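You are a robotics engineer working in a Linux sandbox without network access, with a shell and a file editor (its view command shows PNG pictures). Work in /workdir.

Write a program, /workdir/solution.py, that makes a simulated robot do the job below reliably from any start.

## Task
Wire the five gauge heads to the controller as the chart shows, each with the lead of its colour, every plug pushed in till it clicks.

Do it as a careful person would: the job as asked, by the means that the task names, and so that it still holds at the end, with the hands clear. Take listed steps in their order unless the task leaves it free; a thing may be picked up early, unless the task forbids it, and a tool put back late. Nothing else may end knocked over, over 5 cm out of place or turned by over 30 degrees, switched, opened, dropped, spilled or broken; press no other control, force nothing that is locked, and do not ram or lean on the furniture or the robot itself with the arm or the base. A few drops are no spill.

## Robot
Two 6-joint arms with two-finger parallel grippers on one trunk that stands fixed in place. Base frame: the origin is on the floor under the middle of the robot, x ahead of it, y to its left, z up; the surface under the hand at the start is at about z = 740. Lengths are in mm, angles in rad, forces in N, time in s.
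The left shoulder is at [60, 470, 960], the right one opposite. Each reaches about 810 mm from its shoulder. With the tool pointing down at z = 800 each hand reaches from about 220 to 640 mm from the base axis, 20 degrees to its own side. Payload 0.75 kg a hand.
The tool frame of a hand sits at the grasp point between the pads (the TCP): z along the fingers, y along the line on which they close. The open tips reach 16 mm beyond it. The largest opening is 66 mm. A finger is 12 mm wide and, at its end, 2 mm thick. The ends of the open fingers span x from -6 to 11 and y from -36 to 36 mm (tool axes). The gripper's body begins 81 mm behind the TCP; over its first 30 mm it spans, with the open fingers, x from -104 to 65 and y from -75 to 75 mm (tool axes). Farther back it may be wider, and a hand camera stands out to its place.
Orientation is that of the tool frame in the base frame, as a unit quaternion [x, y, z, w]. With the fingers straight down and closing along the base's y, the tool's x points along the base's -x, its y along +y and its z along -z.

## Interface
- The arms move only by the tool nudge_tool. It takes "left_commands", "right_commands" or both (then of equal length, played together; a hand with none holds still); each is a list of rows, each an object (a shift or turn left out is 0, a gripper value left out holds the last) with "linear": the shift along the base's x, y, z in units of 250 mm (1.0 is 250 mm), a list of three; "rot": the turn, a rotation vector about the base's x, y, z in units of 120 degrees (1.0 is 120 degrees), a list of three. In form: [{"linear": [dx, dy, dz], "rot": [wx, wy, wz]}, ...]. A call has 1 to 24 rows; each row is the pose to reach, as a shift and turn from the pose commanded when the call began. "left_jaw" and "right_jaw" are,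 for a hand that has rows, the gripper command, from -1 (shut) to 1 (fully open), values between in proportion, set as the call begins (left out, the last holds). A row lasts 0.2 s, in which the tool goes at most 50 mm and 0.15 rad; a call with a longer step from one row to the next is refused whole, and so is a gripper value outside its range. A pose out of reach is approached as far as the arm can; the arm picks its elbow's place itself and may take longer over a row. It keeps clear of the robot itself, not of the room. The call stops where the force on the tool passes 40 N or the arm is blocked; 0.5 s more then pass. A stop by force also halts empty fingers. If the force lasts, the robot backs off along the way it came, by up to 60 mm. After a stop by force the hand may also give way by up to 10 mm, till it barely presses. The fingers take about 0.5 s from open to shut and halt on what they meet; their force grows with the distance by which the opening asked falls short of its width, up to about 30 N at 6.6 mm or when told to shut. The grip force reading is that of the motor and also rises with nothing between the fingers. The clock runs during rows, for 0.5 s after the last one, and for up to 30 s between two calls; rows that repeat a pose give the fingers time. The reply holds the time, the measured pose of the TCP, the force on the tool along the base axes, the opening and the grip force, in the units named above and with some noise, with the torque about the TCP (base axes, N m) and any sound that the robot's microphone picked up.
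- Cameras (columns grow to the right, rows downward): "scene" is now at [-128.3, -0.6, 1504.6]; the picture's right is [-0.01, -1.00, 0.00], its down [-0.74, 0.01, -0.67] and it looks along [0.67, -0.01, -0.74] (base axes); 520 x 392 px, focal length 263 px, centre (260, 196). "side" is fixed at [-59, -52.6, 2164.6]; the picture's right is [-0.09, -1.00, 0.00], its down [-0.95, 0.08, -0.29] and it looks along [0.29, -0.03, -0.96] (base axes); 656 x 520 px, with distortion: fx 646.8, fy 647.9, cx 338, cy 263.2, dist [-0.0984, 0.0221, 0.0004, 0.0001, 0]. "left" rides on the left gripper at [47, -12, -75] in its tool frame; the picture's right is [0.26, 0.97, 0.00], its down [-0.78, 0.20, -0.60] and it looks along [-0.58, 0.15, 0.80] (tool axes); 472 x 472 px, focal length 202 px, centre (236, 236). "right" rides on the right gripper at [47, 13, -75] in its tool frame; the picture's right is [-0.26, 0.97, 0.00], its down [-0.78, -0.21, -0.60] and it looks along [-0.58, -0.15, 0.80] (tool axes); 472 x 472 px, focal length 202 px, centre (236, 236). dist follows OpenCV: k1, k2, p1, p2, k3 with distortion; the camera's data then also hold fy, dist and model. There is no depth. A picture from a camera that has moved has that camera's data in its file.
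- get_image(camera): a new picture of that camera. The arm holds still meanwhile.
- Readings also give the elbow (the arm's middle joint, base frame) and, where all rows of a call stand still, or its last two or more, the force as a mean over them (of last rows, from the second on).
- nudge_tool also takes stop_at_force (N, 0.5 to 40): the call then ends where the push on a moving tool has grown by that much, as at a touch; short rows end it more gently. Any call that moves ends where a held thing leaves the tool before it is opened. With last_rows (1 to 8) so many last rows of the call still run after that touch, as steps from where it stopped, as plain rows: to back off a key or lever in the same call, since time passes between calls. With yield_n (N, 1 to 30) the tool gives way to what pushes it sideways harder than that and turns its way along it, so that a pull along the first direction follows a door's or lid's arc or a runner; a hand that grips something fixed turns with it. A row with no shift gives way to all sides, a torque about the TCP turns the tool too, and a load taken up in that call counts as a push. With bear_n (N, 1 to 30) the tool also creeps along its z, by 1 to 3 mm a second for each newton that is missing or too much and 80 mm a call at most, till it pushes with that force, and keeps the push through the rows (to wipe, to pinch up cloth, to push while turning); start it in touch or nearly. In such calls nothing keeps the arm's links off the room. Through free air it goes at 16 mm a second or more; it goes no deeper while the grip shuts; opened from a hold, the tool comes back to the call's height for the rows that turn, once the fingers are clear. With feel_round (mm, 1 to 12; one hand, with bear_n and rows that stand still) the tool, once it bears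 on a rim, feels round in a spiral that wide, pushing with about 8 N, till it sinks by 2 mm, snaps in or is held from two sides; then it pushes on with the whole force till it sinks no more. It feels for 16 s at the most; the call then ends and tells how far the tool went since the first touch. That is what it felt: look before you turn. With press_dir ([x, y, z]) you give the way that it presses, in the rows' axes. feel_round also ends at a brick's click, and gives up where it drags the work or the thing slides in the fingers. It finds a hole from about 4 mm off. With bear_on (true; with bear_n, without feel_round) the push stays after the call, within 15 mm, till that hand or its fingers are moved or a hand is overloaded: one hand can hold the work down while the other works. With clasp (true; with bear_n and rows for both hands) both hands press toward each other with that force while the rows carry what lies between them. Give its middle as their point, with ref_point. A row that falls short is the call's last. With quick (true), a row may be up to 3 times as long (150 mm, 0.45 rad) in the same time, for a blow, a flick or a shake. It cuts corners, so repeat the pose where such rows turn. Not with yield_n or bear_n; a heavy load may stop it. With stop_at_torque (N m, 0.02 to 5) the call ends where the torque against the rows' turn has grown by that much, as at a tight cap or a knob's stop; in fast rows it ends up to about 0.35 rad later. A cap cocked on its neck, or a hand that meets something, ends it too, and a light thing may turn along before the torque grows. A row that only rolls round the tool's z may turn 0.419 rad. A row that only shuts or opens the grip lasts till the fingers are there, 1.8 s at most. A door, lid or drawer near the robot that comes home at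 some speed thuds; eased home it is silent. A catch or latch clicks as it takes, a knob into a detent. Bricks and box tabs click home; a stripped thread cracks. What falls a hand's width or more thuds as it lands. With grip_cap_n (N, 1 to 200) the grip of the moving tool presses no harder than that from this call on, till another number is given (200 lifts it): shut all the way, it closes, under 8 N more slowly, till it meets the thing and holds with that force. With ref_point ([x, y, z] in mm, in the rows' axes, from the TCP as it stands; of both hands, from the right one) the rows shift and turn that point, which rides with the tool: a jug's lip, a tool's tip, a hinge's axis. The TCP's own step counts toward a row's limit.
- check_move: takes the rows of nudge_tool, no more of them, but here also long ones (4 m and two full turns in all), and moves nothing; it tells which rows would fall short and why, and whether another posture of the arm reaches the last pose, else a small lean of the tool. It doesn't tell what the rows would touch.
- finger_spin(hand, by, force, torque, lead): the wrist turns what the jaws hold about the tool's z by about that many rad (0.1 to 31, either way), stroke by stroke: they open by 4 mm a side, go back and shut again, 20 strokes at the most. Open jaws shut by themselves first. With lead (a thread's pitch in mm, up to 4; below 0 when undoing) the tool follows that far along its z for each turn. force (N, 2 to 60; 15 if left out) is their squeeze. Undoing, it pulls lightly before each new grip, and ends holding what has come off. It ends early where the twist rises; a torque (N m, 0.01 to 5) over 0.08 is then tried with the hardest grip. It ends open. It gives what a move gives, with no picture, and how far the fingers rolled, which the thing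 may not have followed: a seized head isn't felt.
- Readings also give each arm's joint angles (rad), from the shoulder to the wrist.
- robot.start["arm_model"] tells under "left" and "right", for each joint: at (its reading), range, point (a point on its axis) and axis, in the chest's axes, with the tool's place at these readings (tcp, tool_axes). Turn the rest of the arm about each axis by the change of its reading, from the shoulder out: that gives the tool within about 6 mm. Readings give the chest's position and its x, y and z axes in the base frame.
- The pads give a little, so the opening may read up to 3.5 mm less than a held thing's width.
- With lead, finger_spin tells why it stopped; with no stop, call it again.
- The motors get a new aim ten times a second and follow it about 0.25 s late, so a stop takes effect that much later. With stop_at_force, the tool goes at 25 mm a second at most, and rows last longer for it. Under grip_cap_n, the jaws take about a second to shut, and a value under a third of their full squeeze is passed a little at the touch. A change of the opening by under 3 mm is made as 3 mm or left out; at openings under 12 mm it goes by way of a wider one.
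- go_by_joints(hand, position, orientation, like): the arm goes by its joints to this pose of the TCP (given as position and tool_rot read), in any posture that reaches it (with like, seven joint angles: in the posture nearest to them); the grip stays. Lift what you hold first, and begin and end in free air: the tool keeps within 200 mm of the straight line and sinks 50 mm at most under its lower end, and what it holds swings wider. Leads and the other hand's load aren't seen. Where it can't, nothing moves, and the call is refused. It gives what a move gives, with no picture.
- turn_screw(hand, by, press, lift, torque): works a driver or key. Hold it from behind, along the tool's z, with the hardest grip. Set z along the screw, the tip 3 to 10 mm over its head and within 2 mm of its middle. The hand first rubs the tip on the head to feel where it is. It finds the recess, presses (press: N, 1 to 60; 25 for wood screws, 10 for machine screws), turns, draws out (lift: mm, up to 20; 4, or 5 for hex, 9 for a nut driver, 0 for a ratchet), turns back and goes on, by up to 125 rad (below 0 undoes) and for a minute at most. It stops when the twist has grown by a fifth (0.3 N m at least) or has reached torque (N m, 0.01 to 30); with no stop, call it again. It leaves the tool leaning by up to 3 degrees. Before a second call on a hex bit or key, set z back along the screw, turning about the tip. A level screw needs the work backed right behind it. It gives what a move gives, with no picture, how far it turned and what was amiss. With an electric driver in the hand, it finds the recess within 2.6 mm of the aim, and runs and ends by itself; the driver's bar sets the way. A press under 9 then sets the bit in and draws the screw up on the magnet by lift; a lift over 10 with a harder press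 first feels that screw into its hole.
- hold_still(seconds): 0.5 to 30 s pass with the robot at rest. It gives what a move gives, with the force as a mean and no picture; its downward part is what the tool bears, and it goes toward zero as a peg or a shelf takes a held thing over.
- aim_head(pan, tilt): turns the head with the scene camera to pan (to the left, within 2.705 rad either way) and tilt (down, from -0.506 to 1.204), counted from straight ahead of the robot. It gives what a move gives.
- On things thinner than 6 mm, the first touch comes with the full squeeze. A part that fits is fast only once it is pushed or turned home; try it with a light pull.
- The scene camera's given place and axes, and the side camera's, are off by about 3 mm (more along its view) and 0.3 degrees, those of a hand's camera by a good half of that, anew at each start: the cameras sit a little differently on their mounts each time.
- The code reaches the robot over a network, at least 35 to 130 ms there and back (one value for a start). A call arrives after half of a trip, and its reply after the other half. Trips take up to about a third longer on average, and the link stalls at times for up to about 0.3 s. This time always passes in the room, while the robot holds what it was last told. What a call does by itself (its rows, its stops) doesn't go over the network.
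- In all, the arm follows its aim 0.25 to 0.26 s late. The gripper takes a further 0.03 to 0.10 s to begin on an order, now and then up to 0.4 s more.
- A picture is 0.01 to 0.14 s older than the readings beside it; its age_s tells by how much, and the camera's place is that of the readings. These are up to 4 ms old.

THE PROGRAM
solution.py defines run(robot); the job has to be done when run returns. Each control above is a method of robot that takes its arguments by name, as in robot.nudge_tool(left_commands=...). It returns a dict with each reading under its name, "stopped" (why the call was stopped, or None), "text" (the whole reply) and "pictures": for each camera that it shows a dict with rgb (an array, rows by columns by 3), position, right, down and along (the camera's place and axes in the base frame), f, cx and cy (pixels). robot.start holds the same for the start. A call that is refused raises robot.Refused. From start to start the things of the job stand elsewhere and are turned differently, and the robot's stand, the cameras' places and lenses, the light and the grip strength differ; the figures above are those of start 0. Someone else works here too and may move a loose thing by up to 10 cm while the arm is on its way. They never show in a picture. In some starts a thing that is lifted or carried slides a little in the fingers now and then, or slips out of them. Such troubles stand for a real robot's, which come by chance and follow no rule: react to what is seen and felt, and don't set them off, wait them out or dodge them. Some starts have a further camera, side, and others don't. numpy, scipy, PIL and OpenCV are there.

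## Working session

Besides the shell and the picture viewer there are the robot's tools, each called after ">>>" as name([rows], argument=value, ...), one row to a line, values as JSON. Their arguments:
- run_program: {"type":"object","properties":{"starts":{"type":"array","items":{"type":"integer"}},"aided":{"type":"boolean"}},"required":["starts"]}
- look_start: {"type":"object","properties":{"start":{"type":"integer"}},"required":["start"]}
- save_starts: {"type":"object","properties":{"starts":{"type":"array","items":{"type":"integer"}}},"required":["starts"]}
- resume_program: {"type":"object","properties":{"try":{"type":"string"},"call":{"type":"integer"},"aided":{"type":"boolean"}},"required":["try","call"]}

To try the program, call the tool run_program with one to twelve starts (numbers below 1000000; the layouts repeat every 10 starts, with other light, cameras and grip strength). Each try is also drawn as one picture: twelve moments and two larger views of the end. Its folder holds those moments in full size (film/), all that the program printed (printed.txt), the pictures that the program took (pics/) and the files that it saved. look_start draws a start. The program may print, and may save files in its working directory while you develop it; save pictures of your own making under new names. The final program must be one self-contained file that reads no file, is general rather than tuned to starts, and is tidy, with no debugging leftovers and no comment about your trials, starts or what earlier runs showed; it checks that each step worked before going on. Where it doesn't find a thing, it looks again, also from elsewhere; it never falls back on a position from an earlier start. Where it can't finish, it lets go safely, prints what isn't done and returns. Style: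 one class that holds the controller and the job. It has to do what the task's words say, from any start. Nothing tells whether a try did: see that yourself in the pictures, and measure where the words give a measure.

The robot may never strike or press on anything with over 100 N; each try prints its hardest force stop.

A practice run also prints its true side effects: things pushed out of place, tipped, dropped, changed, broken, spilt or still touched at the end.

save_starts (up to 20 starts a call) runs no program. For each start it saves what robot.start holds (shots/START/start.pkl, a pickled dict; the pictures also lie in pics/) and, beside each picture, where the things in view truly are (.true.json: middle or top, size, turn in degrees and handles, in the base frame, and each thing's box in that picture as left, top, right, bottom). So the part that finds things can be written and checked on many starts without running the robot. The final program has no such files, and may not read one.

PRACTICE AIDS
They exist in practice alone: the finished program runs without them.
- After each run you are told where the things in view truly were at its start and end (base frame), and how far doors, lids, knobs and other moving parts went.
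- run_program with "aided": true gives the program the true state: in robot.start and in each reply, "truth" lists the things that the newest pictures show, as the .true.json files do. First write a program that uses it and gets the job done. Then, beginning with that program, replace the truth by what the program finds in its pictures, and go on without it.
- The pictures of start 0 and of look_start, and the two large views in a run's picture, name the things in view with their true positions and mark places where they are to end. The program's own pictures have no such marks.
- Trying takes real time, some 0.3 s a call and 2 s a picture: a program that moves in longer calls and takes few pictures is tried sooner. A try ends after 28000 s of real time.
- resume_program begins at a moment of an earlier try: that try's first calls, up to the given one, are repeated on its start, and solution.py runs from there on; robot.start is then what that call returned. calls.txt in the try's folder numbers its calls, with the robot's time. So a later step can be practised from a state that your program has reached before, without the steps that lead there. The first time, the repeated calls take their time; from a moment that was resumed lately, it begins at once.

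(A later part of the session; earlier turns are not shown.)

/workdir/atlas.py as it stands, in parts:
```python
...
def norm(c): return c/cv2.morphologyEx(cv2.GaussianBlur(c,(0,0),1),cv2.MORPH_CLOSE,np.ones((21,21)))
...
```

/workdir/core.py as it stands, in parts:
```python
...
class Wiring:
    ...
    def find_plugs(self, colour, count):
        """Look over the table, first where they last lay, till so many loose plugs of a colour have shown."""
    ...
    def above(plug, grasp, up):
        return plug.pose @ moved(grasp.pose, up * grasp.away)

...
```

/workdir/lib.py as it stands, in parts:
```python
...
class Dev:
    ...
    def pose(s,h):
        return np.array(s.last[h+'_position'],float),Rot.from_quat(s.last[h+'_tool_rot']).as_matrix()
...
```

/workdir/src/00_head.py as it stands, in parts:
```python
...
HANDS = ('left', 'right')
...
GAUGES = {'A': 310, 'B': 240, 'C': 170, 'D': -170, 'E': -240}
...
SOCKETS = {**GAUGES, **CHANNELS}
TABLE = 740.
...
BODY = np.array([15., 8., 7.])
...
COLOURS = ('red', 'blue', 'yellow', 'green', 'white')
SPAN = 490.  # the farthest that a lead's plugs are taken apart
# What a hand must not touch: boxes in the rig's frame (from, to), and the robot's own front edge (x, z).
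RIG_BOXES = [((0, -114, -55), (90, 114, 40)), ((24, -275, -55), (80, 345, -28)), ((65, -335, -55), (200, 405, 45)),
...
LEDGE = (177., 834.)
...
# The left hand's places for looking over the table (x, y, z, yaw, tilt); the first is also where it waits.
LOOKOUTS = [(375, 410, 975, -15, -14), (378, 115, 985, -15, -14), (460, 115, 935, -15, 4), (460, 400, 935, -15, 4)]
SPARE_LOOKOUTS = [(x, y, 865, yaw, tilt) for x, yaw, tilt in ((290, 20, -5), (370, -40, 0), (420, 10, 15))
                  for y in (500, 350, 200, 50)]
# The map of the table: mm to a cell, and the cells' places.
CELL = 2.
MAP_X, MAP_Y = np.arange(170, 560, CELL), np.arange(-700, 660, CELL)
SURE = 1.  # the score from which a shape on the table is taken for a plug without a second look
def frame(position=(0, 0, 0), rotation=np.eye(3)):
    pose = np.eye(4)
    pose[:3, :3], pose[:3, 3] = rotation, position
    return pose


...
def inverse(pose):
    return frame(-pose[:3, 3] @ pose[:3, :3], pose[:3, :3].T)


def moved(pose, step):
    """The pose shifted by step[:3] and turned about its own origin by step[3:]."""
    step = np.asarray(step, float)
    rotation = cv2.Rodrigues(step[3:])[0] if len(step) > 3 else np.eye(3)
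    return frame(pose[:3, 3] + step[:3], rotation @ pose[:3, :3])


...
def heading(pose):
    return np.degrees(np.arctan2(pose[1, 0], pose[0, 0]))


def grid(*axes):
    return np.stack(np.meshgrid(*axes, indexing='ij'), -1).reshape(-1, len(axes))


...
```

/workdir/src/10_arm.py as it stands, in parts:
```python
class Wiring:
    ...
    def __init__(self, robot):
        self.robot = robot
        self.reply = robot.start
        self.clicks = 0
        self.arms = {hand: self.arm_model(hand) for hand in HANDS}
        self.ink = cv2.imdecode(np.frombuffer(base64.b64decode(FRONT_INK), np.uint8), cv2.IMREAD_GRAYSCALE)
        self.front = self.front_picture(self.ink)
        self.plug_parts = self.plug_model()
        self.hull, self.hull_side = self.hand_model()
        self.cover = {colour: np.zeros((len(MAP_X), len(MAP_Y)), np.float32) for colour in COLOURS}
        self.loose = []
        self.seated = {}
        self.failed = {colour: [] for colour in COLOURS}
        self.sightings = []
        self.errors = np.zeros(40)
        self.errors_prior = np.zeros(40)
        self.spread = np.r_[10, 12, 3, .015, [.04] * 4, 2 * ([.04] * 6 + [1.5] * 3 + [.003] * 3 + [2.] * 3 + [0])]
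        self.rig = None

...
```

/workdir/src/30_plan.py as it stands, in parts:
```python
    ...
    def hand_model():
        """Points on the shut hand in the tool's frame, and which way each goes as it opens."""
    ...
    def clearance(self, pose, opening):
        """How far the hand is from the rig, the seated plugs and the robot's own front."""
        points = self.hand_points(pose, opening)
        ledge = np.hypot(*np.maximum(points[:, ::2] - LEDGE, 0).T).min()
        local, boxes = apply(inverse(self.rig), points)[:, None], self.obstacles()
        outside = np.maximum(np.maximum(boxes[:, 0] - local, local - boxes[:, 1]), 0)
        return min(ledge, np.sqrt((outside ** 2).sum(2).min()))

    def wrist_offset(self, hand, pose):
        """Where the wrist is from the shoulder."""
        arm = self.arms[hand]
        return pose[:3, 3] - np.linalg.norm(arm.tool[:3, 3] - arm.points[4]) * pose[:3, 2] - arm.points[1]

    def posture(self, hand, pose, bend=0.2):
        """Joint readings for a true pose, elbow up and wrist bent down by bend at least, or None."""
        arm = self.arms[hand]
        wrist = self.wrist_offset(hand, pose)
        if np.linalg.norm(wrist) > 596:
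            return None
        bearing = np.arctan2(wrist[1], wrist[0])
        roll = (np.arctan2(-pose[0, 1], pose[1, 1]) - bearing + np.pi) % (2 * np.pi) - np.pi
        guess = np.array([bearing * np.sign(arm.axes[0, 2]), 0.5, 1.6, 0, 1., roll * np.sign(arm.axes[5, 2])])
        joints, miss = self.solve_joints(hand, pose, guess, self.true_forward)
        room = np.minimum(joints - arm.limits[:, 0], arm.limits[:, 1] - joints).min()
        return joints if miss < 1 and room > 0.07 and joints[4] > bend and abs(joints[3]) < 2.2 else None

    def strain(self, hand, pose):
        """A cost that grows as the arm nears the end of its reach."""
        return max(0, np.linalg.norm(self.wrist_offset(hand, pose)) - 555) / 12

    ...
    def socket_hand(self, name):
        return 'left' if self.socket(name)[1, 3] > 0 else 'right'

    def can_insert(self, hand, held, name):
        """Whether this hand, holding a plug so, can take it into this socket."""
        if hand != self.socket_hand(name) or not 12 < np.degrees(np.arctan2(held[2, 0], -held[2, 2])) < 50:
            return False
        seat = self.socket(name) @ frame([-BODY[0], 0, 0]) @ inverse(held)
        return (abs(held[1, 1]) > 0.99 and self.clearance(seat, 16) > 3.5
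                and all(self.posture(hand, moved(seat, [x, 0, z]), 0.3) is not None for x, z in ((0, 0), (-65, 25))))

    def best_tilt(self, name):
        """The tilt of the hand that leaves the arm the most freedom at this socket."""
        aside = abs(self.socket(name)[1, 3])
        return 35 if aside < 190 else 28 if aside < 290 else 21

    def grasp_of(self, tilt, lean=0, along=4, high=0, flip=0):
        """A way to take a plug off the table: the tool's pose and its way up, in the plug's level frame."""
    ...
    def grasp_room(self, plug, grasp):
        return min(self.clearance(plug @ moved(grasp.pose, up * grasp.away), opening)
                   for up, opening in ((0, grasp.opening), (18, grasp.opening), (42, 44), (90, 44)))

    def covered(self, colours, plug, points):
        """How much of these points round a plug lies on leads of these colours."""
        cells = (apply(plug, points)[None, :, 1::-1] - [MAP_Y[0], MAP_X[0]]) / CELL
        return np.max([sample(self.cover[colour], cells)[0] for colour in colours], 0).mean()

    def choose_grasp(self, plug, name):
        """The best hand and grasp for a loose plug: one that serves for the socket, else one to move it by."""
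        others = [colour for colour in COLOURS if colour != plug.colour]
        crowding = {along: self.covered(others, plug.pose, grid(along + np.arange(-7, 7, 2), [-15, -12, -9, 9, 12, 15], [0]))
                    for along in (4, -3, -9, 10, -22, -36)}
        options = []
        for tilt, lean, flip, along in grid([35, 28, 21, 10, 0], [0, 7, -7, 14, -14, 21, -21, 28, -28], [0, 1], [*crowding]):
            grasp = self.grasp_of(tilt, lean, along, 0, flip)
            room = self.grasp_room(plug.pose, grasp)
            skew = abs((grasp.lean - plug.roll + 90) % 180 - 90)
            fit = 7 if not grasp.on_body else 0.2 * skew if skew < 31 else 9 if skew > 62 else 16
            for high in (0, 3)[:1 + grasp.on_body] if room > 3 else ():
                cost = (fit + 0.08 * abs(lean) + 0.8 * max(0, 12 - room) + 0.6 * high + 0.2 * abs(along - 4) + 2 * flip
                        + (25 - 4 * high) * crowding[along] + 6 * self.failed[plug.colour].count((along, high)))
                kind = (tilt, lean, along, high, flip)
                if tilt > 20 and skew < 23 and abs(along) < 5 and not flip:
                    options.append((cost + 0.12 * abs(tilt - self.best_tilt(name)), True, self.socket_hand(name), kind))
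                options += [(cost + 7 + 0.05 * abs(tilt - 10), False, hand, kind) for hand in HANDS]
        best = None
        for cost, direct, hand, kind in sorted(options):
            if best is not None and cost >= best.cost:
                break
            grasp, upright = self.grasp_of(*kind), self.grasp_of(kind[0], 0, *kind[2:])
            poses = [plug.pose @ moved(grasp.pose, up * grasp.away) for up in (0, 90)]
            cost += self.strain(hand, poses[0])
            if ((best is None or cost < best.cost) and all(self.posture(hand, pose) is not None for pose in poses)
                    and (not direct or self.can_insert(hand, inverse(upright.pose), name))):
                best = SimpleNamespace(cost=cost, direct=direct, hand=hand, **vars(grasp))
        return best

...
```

View /workdir/runs/013_start103/film.png

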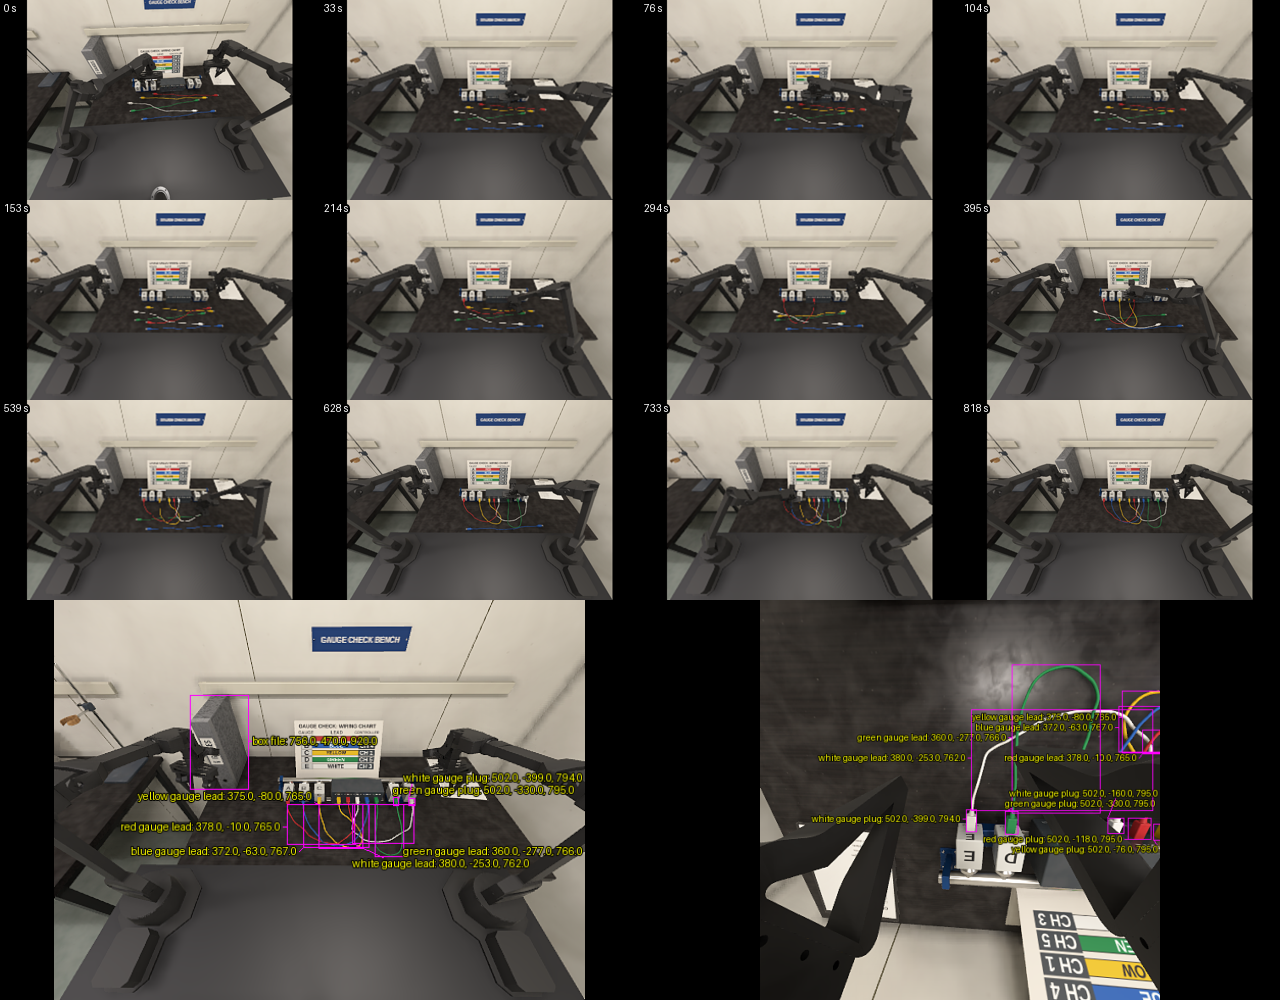

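```bash
cd /workdir; for s in 100 101 102 103 104 105 106 107 108 109; do echo "== $s"; grep -e END runs/013_start$s/log.txt | cut -c1-60; grep -e PLAN -e PLACE runs/013_start$s/log.txt | sed 's/\[[^]]*\] //' | cut -c1-40 | tr '\n' ';' | cut -c1-900; echo; done
```

```text
== 100
[703 t846 r1649] END {'E': 'white', 'D': 'green', 'CH5': 'gr
PLAN yellow C;PLACE [ 327. -110.  747.] [-90.   0.   0;PLAN yellow C;PLAN yellow CH1;PLAN green D;PLAN green CH5;PLACE [375. 115. 747.] [75.  0.  0.] 0.4;PLAN green CH5;PLACE [339. 100. 747.] [105.   0.   0.] ;PLAN green CH5;PLAN red A;PLAN red CH2;PLAN white E;PLAN white CH3;PLAN white CH3;PLAN blue CH4;PLAN blue B;

== 101
[2674 t3688 r6884] END {'E': 'white', 'D': 'green', 'CH5': '
PLAN yellow C;PLACE [399. 160. 747.] [90.  0.  0.] 0.5;PLAN yellow C;PLAN yellow CH1;PLACE [327. -65. 747.] [-60.   0.   0.] ;PLAN yellow CH1;PLACE [ 315. -140.  747.] [-45.   0.   0;PLAN yellow CH1;PLACE [327. -65. 747.] [0. 0. 0.] 1.2s;PLAN yellow CH1;PLACE [327. -35. 747.] [0. 0. 0.] 0.6s;PLAN yellow CH1;PLACE [315.  -5. 747.] [15.  0.  0.] 0.6;PLAN yellow CH1;PLAN yellow CH1;PLACE [351. 475. 747.] [30.  0.  0.] 1.5;PLAN yellow CH1;PLACE [375. 490. 747.] [75.  0.  0.] 0.5;PLAN red A;PLAN red CH2;PLAN green D;PLAN green CH5;PLAN green CH5;PLACE [303. 145. 747.] [75.  0.  0.] 0.4;PLAN green CH5;PLACE [351.  55. 747.] [90.  0.  0.] 0.4;PLAN green CH5;PLAN green CH5;PLAN green CH5;PLAN blue B;PLAN blue CH4;PLAN white E;PLACE [ 303. -245.  747.] [-75.   0.   0;PLAN white E;PLACE [ 303. -260.  747.] [-75.   0.   0;PLAN white E;PLAN white CH3;PLAN white CH3;PLACE [351.  70. 747.] [105.   0. 

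== 102
[1456 t1976 r3414] END {'E': 'white', 'D': 'green', 'CH5': '
PLAN yellow C;PLAN yellow CH1;PLACE [ 387. -110.  747.] [-75.   0.   0;PLAN yellow CH1;PLACE None 2.1s;PLAN yellow CH1;PLACE None 2.0s;PLAN yellow CH1;PLACE None 2.0s;PLAN yellow CH1;PLACE None 1.9s;PLAN yellow CH1;PLACE [387.  55. 747.] [-75.   0.   0.] ;PLAN yellow CH1;PLACE [303. 460. 747.] [-75.   0.   0.] ;PLAN yellow CH1;PLACE [351. 490. 747.] [-30.   0.   0.] ;PLAN yellow CH1;PLACE [363. 490. 747.] [-30.   0.   0.] ;PLAN green D;PLAN green CH5;PLACE [375. 100. 747.] [90.  0.  0.] 0.4;PLAN green CH5;PLAN red A;PLAN red CH2;PLAN white E;PLAN white CH3;PLAN blue CH4;PLAN blue B;PLACE [279. 235. 747.] [90.  0.  0.] 0.4;PLAN blue B;PLAN yellow CH1;PLACE [363. 490. 747.] [-30.   0.   0.] ;PLAN yellow CH1;PLACE [363. 490. 747.] [-30.   0.   0.] ;PLAN yellow CH1;PLACE [363. 490. 747.] [-30.   0.   0.] ;PLAN yellow CH1;PLACE [351. 490. 747.] [-30.   0.   0.] ;PLAN yellow CH1;PLACE [351. 49

== 103
[712 t818 r1744] END {'E': 'white', 'D': 'green', 'CH5': 'gr
PLAN red A;PLACE [303.  85. 747.] [75.  0.  0.] 0.4;PLAN red A;PLAN red CH2;PLAN yellow C;PLACE [363. 175. 747.] [90.  0.  0.] 0.4;PLAN yellow C;PLAN yellow CH1;PLAN white E;PLAN white CH3;PLAN green D;PLAN green CH5;PLAN blue CH4;PLAN blue B;PLAN blue B;

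== 104
[1553 t2254 r3916] END {'E': 'white', 'D': 'green', 'CH5': '
PLAN green D;PLAN green CH5;PLACE [315. 130. 747.] [75.  0.  0.] 0.3;PLAN green CH5;PLAN yellow C;PLAN yellow CH1;PLACE [315. -80. 747.] [-90.   0.   0.] ;PLAN yellow CH1;PLAN yellow CH1;PLAN yellow CH1;PLAN yellow CH1;PLAN yellow CH1;PLAN yellow CH1;PLAN yellow CH1;PLAN yellow CH1;PLAN red A;PLAN red CH2;PLACE [ 327. -155.  747.] [-75.   0.   0;PLAN red CH2;PLAN blue B;PLAN blue CH4;PLAN white E;PLAN white E;PLACE [ 411. -320.  747.] [-90.   0.   0;PLAN white E;PLAN white CH3;PLACE [363.  70. 747.] [90.  0.  0.] 0.5;PLAN white CH3;PLAN yellow CH1;PLAN yellow CH1;PLACE [ 315. -140.  747.] [-90.   0.   0;PLAN yellow CH1;PLACE [ 327. -140.  747.] [-90.   0.   0;PLAN yellow CH1;PLACE [ 327. -140.  747.] [-90.   0.   0;PLAN yellow CH1;PLACE [ 315. -140.  747.] [-90.   0.   0;PLAN yellow CH1;PLACE [ 327. -140.  747.] [-75.   0.   0;PLAN yellow CH1;PLACE [279. -65. 747.] [-90.   0.   0.] ;PLAN

== 105
[883 t1013 r2101] END {'E': 'white', 'D': 'green', 'CH5': 'g
PLAN yellow C;PLAN yellow CH1;PLAN yellow None;PLAN green D;PLAN green CH5;PLACE [303. 130. 747.] [75.  0.  0.] 0.4;PLAN green CH5;PLAN red A;PLAN red CH2;PLAN white E;PLAN white CH3;PLAN blue B;PLAN blue CH4;PLAN yellow CH1;PLAN yellow CH1;PLAN yellow CH1;PLAN yellow CH1;PLACE [ 375. -125.  747.] [-60.   0.   0;PLAN yellow CH1;PLAN white E;PLAN white E;

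== 106
[973 t1200 r2362] END {'E': 'white', 'D': 'green', 'CH5': 'g
PLAN green D;PLAN green CH5;PLACE [279. 160. 747.] [90.  0.  0.] 0.4;PLAN green CH5;PLACE [291. 130. 747.] [105.   0.   0.] ;PLAN green CH5;PLAN yellow C;PLAN yellow CH1;PLACE [ 279. -155.  747.] [-90.   0.   0;PLAN yellow CH1;PLACE [ 279. -140.  747.] [-105.    0.  ;PLAN yellow CH1;PLAN yellow CH1;PLACE [315. -65. 747.] [0. 0. 0.] 1.2s;PLAN yellow CH1;PLACE [315. -20. 747.] [0. 0. 0.] 0.7s;PLAN yellow CH1;PLAN red A;PLAN red CH2;PLAN white E;PLACE [ 279. -260.  747.] [-90.   0.   0;PLAN white E;PLAN white CH3;PLACE [267. 145. 747.] [105.   0.   0.] ;PLAN white CH3;PLACE [279.  85. 747.] [90.  0.  0.] 0.4;PLAN white CH3;PLACE [375. 100. 747.] [75.  0.  0.] 0.5;PLAN white CH3;PLACE [363. 130. 747.] [60.  0.  0.] 0.6;PLAN white CH3;PLAN white CH3;PLAN blue B;PLAN blue CH4;

== 107
[658 t812 r1592] END {'E': 'white', 'D': 'green', 'CH5': 'gr
PLAN yellow C;PLAN yellow CH1;PLACE [ 423. -395.  747.] [-75.   0.   0;PLAN yellow CH1;PLAN green D;PLAN green CH5;PLACE [375. 115. 747.] [75.  0.  0.] 0.4;PLAN green CH5;PLAN blue B;PLAN blue CH4;PLAN red A;PLAN red CH2;PLAN white E;PLAN white CH3;PLACE [363.  10. 747.] [90.  0.  0.] 0.4;PLAN white CH3;PLACE [363.  10. 747.] [75.  0.  0.] 0.5;PLAN white CH3;

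== 108
[672 t809 r1594] END {'E': 'white', 'D': 'green', 'CH5': 'gr
PLAN red A;PLAN red CH2;PLACE [ 327. -155.  747.] [-90.   0.   0;PLAN red CH2;PLAN yellow C;PLAN yellow CH1;PLACE [ 327. -125.  747.] [-90.   0.   0;PLAN yellow CH1;PLACE [291. -65. 747.] [-105.    0.    0;PLAN yellow CH1;PLAN green D;PLAN green CH5;PLACE [315. 130. 747.] [90.  0.  0.] 0.4;PLAN green CH5;PLAN blue B;PLAN blue CH4;PLAN white E;PLAN white CH3;

== 109
[1657 t2470 r4267] END {'E': 'white', 'D': 'green', 'CH4': '
PLAN yellow C;PLAN yellow CH1;PLACE [ 315. -155.  747.] [-75.   0.   0;PLAN yellow CH1;PLAN green D;PLAN green CH5;PLACE [291.  85. 747.] [90.  0.  0.] 0.3;PLAN green CH5;PLACE [267. 145. 747.] [105.   0.   0.] ;PLAN green CH5;PLACE [279. 160. 747.] [90.  0.  0.] 0.3;PLAN green CH5;PLACE [279. 160. 747.] [90.  0.  0.] 0.4;PLAN green CH5;PLACE [279. 160. 747.] [90.  0.  0.] 0.4;PLAN green CH5;PLACE [279. 160. 747.] [90.  0.  0.] 0.4;PLAN green CH5;PLACE [279. 160. 747.] [90.  0.  0.] 0.4;PLAN green CH5;PLACE [279. 160. 747.] [90.  0.  0.] 0.4;PLAN green CH5;PLACE [279. 160. 747.] [90.  0.  0.] 0.4;PLAN red A;PLAN red CH2;PLAN white E;PLAN white CH3;PLAN white CH3;PLAN white CH3;PLAN white CH3;PLAN white CH3;PLAN white CH3;PLACE [375. 250. 747.] [90.  0.  0.] 0.4;PLAN white CH3;PLAN white CH3;PLAN white CH3;PLACE [387. 175. 747.] [75.  0.  0.] 0.4;PLAN blue B;PLAN blue CH4;PLACE [339. -80.
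```

```bash
cd /workdir; cp -r src tmp/src_ctx4; python - <<'E'
import re
def sub(path, old, new):
    t=open(path).read(); assert t.count(old)==1,(path,old[:60],t.count(old)); open(path,'w').write(t.replace(old,new))
def cut(path, start, end, new):
    t=open(path).read(); a=t.index(start); b=t.index(end,a) if end else len(t); open(path,'w').write(t[:a]+new+t[b:])

sub('src/00_head.py',"SPAN = 490.  # the farthest that a lead's plugs are taken apart\n",
"""# How far a lead reaches: from plug to plug, and from a socket that holds one plug to the other.
LENGTH, SPAN = 555., 490.
# How far to either side of the rig's middle, and of the robot's, a plug may be laid down.
ASIDE = 620.
""")
sub('src/00_head.py',"LOOKOUTS = [(375, 410, 975, -15, -14), (378, 115, 985, -15, -14), (460, 115, 935, -15, 4), (460, 400, 935, -15, 4)]",
"""LOOKOUTS = [(375, 410, 975, -15, -14), (378, 115, 985, -15, -14), (460, 115, 935, -15, 4), (460, 400, 935, -15, 4),
            (400, 600, 975, -15, -14)]""")
sub('src/00_head.py',"for y in (500, 350, 200, 50)]","for y in (650, 500, 350, 200, 50)]")
sub('src/00_head.py',"np.arange(-700, 660, CELL)","np.arange(-800, 800, CELL)")
sub('src/00_head.py','''def grid(*axes):''','''def distance(pose, other):
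    """How far apart two poses are, seen from above."""
    return np.hypot(*(pose[:2, 3] - other[:2, 3]))


def bearing(origin, pose):
    """The direction in degrees in which a pose lies from another, seen from above."""
    return np.degrees(np.arctan2(*(pose[1::-1, 3] - origin[1::-1, 3])))


def lying(x, y, yaw):
    """The pose of a plug that lies flat on the table."""
    cos, sin = np.cos(np.radians(yaw)), np.sin(np.radians(yaw))
    return frame([x, y, TABLE + BODY[2]], [[cos, -sin, 0], [sin, cos, 0], [0, 0, 1]])


def trailed(plug, end, length):
    """Where a loose plug comes to lie when the other end of its lead, which reaches so far, is taken to a pose."""
    share = length / max(distance(plug, end), 1)
    return plug if share > 1 else lying(*(end + share * (plug - end))[:2, 3], bearing(end, plug))


def slack(apart):
    """The cost of pushing a stiff lead together till a loose plug is so far from a socket: it shoves and rolls."""
    return max(0, SPAN - apart) / 80 + max(0, SPAN - 70 - apart) / 18


def grid(*axes):''')
sub('src/10_arm.py' if 'self.failed = ' in open('src/10_arm.py').read() else 'src/00_head.py',
"        self.failed = {colour: [] for colour in COLOURS}\n",
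"        self.failed = {colour: [] for colour in COLOURS}\n        self.laid = {colour: [] for colour in COLOURS}\n")
for f in ('src/00_head.py','src/10_arm.py'):
    if "self.hull, self.hull_side = self.hand_model()\n" in open(f).read():
        sub(f,"        self.hull, self.hull_side = self.hand_model()\n","        self.hull, self.hull_side = self.hand_model()\n        self.usual_grasp = self.grasp_of(35).pose\n")

sub('src/30_plan.py','''        bearing = np.arctan2(wrist[1], wrist[0])
        roll = (np.arctan2(-pose[0, 1], pose[1, 1]) - bearing + np.pi) % (2 * np.pi) - np.pi
        guess = np.array([bearing * np.sign(arm.axes[0, 2]), 0.5, 1.6, 0, 1., roll * np.sign(arm.axes[5, 2])])
''','''        swing = np.arctan2(wrist[1], wrist[0])
        roll = (np.arctan2(-pose[0, 1], pose[1, 1]) - swing + np.pi) % (2 * np.pi) - np.pi
        guess = np.array([swing * np.sign(arm.axes[0, 2]), 0.5, 1.6, 0, 1., roll * np.sign(arm.axes[5, 2])])
''')
sub('src/30_plan.py','''    def strain(self, hand, pose):''','''    def spin(self, hand, joints):
        """About how far these joint angles turn the hand round the vertical, in degrees and unwrapped."""
        return np.degrees(joints[[0, 5]] @ np.sign(self.arms[hand].axes[[0, 5], 2]))

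    def strain(self, hand, pose):''')
cut('src/30_plan.py','    def choose_grasp(',None,'''    def clear_grasps(self, plug):
        """The grasps of a loose plug that keep the hand clear: their cost, whether they hold it fit for a socket, and which."""
        others = [colour for colour in COLOURS if colour != plug.colour]
        beside = grid(np.arange(-7, 7, 2), [-15, -12, -9, 9, 12, 15], [0])
        crowding = {along: self.covered(others, plug.pose, beside + [along, 0, 0]) for along in (4, -3, -9, 10, -22, -36)}
        grasps = []
        for tilt, lean, flip, along in grid([35, 28, 21, 10, 0], np.arange(-28, 29, 7), [0, 1], [*crowding]):
            grasp = self.grasp_of(tilt, lean, along, 0, flip)
            room = self.grasp_room(plug.pose, grasp)
            skew = abs((grasp.lean - plug.roll + 90) % 180 - 90)
            fit = 7 if not grasp.on_body else 0.2 * skew if skew < 33 else 9 if skew > 62 else 16
            for high in (0, 3)[:1 + grasp.on_body] if room > 3 else ():
                cost = (fit + 0.08 * abs(lean) + 0.8 * max(0, 12 - room) + 0.6 * high + 0.2 * abs(along - 4) + 2 * flip
                        + (25 - 4 * high) * crowding[along] + 6 * self.failed[plug.colour].count((along, high)))
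                grasps.append((cost, tilt > 20 and skew < 27 and abs(along) < 5 and not flip, (tilt, lean, along, high, flip)))
        return grasps

    def choose_grasp(self, plug, grasps, hand, direct):
        """The best of these grasps for a hand: to take the plug directly to its socket, or only to move it."""
        tilt, rate = (self.best_tilt(plug.socket), 0.12) if direct else (10, 0.05)
        best = None
        for cost, kind in sorted((cost + rate * abs(kind[0] - tilt), kind) for cost, fit, kind in grasps if fit or not direct):
            if best is not None and cost >= best.cost:
                break
            grasp = self.grasp_of(*kind)
            cost += self.strain(hand, plug.pose @ grasp.pose)
            if best is not None and cost >= best.cost:
                continue
            held = inverse(self.grasp_of(kind[0], 0, *kind[2:]).pose)
            low, high = (self.posture(hand, self.above(plug, grasp, up)) for up in (0, 90))
            if low is None or high is None or abs(self.spin(hand, high - low)) > 90:
                continue
            if not direct or abs(self.spin(hand, high)) < 175 and self.can_insert(hand, held, plug.socket):
                best = SimpleNamespace(cost=cost, direct=direct, hand=hand, held=held, joints=high, **vars(grasp))
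        return best

    def awkward(self, pose, name):
        """A rough cost of taking a plug that lies so to this socket: its hand's reach, and the room round it."""
        reach = np.linalg.norm(self.wrist_offset(self.socket_hand(name), pose @ self.usual_grasp))
        x, y = pose[:2, 3] - self.rig[:2, 3]
        hemmed = max(0, x + 75) * (GAUGES['E'] - 70 < y < GAUGES['A'] + 70) + max(0, LEDGE[0] + 78 - pose[0, 3])
        return min(12, max(0, reach - 540) / 8 + 12 * (reach > 594) + 0.15 * hemmed)

    def sequel(self, name, mate, mate_name):
        """A rough cost of what is left to do with a lead's other plug once one has gone into this socket."""
        socket = self.socket(name)
        return slack(distance(socket, mate)) + self.awkward(trailed(mate, socket, SPAN), mate_name)

    def outlook(self, plug, place, anchor):
        """A rough cost of wiring a lead after one of its plugs has been laid at a place; anchor is its seated end."""
        if plug.mate is not None:
            mate, mate_name = trailed(plug.mate.pose, place, LENGTH), plug.mate.socket
            return slack(distance(mate, place) + SPAN - LENGTH) + min(
                self.awkward(place, plug.socket) + self.sequel(plug.socket, mate, mate_name),
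                self.awkward(mate, mate_name) + self.sequel(mate_name, place, plug.socket))
        cost = self.awkward(place, plug.socket)
        if anchor is not None:
            # Taken round to the wrong side of its seated end, a lead would be wired with a loop in it.
            crossed = bearing(anchor, place) * bearing(anchor, self.socket(plug.socket)) < 0
            cost += slack(distance(anchor, place)) + 8 * crossed + 99 * (distance(anchor, place) > SPAN - 15)
        return cost

    def choose_place(self, plug, hand, joints, held):
        """The best place, and its cost, for a plug that a hand holds at these joint angles; (inf, None) if there is none."""
        anchor = next((self.socket(name) for name in self.seated if self.seated[name] == plug.colour), None)
        far_end = anchor if plug.mate is None else plug.mate.pose
        others = [other for other in COLOURS if other != plug.colour]
        footprint = grid(np.arange(-25, 30, 6), np.arange(-20, 21, 4), [0])
        taker, now, options = self.socket_hand(plug.socket), heading(plug.pose), []
        aside = np.arange(-ASIDE + max(self.rig[1, 3], 0), ASIDE + min(self.rig[1, 3], 0), 20)
        for x, y in grid(np.arange(260, self.rig[0, 3] - 80, 20), aside):
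            outward = now if far_end is None else bearing(far_end, lying(x, y, 0))
            for yaw in {np.clip(outward, -90, 90), np.clip(outward, -75, 75), np.clip(now, -90, 90)}:
                place = lying(x, y, yaw)
                cost = (distance(place, plug.pose) / 250 + abs(yaw - now) / 40 + min(abs(yaw - outward) / 30, 4)
                        + 2 * sum(distance(place, before) < 70 for before in self.laid[plug.colour])
                        + self.strain(hand, place @ inverse(held)))
                if cost < 15:
                    options.append((cost + self.outlook(plug, place, anchor) + 25 * self.covered(others, place, footprint), place))
        for cost, place in sorted(options, key=lambda option: option[0])[:300]:
            poses = [(hand, place @ inverse(held)), (taker, place @ self.usual_grasp)]
            if cost < 99 and all(self.clearance(pose, 30) > 22 for _, pose in poses):
                postures = [self.posture(who, moved(pose, [0, 0, up])) for who, pose in poses for up in (0, 90)]
                if all(posture is not None for posture in postures) and abs(self.spin(hand, postures[1] - joints)) < 170:
                    return cost, place
        return np.inf, None

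    def next_step(self, colour, sockets):
        """Which loose plug of a lead to take next and by what grasp, or None if there is no way on."""
        plugs = sorted(self.find_plugs(colour, len(sockets)), key=lambda plug: plug.pose[1, 3] + 2 * heading(plug.pose))
        names = sorted(sockets, key=SOCKETS.get)
        if len(plugs) == 1 and heading(plugs[0].pose) > 0:
            names.reverse()
        for plug, mate, name in zip(plugs, plugs[::-1], names):
            plug.socket, plug.mate = name, None if mate is plug else mate
        options = [(plug, self.clear_grasps(plug)) for plug in plugs]
        least, best = np.inf, None
        for hand, direct in ((None, True), *((hand, False) for hand in HANDS)):
            for plug, grasps in options:
                grasp = self.choose_grasp(plug, grasps, hand or self.socket_hand(plug.socket), direct)
                cost = np.inf if grasp is None else 0.6 * grasp.cost + (0 if direct else 4 + 2 * len(self.laid[colour]))
                if cost < least and not direct:
                    cost += self.choose_place(plug, hand, grasp.joints, grasp.held)[0]
                elif cost < least and plug.mate is not None:
                    cost += self.sequel(plug.socket, plug.mate.pose, plug.mate.socket)
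                if cost < least:
                    least, best = cost, (plug, grasp)
        return best
''')
E
grep -n "laid\|usual" src/00_head.py src/10_arm.py
```

```text
src/00_head.py:32:# How far to either side of the rig's middle, and of the robot's, a plug may be laid down.
src/10_arm.py:13:        self.usual_grasp = self.grasp_of(35).pose
src/10_arm.py:18:        self.laid = {colour: [] for colour in COLOURS}
```

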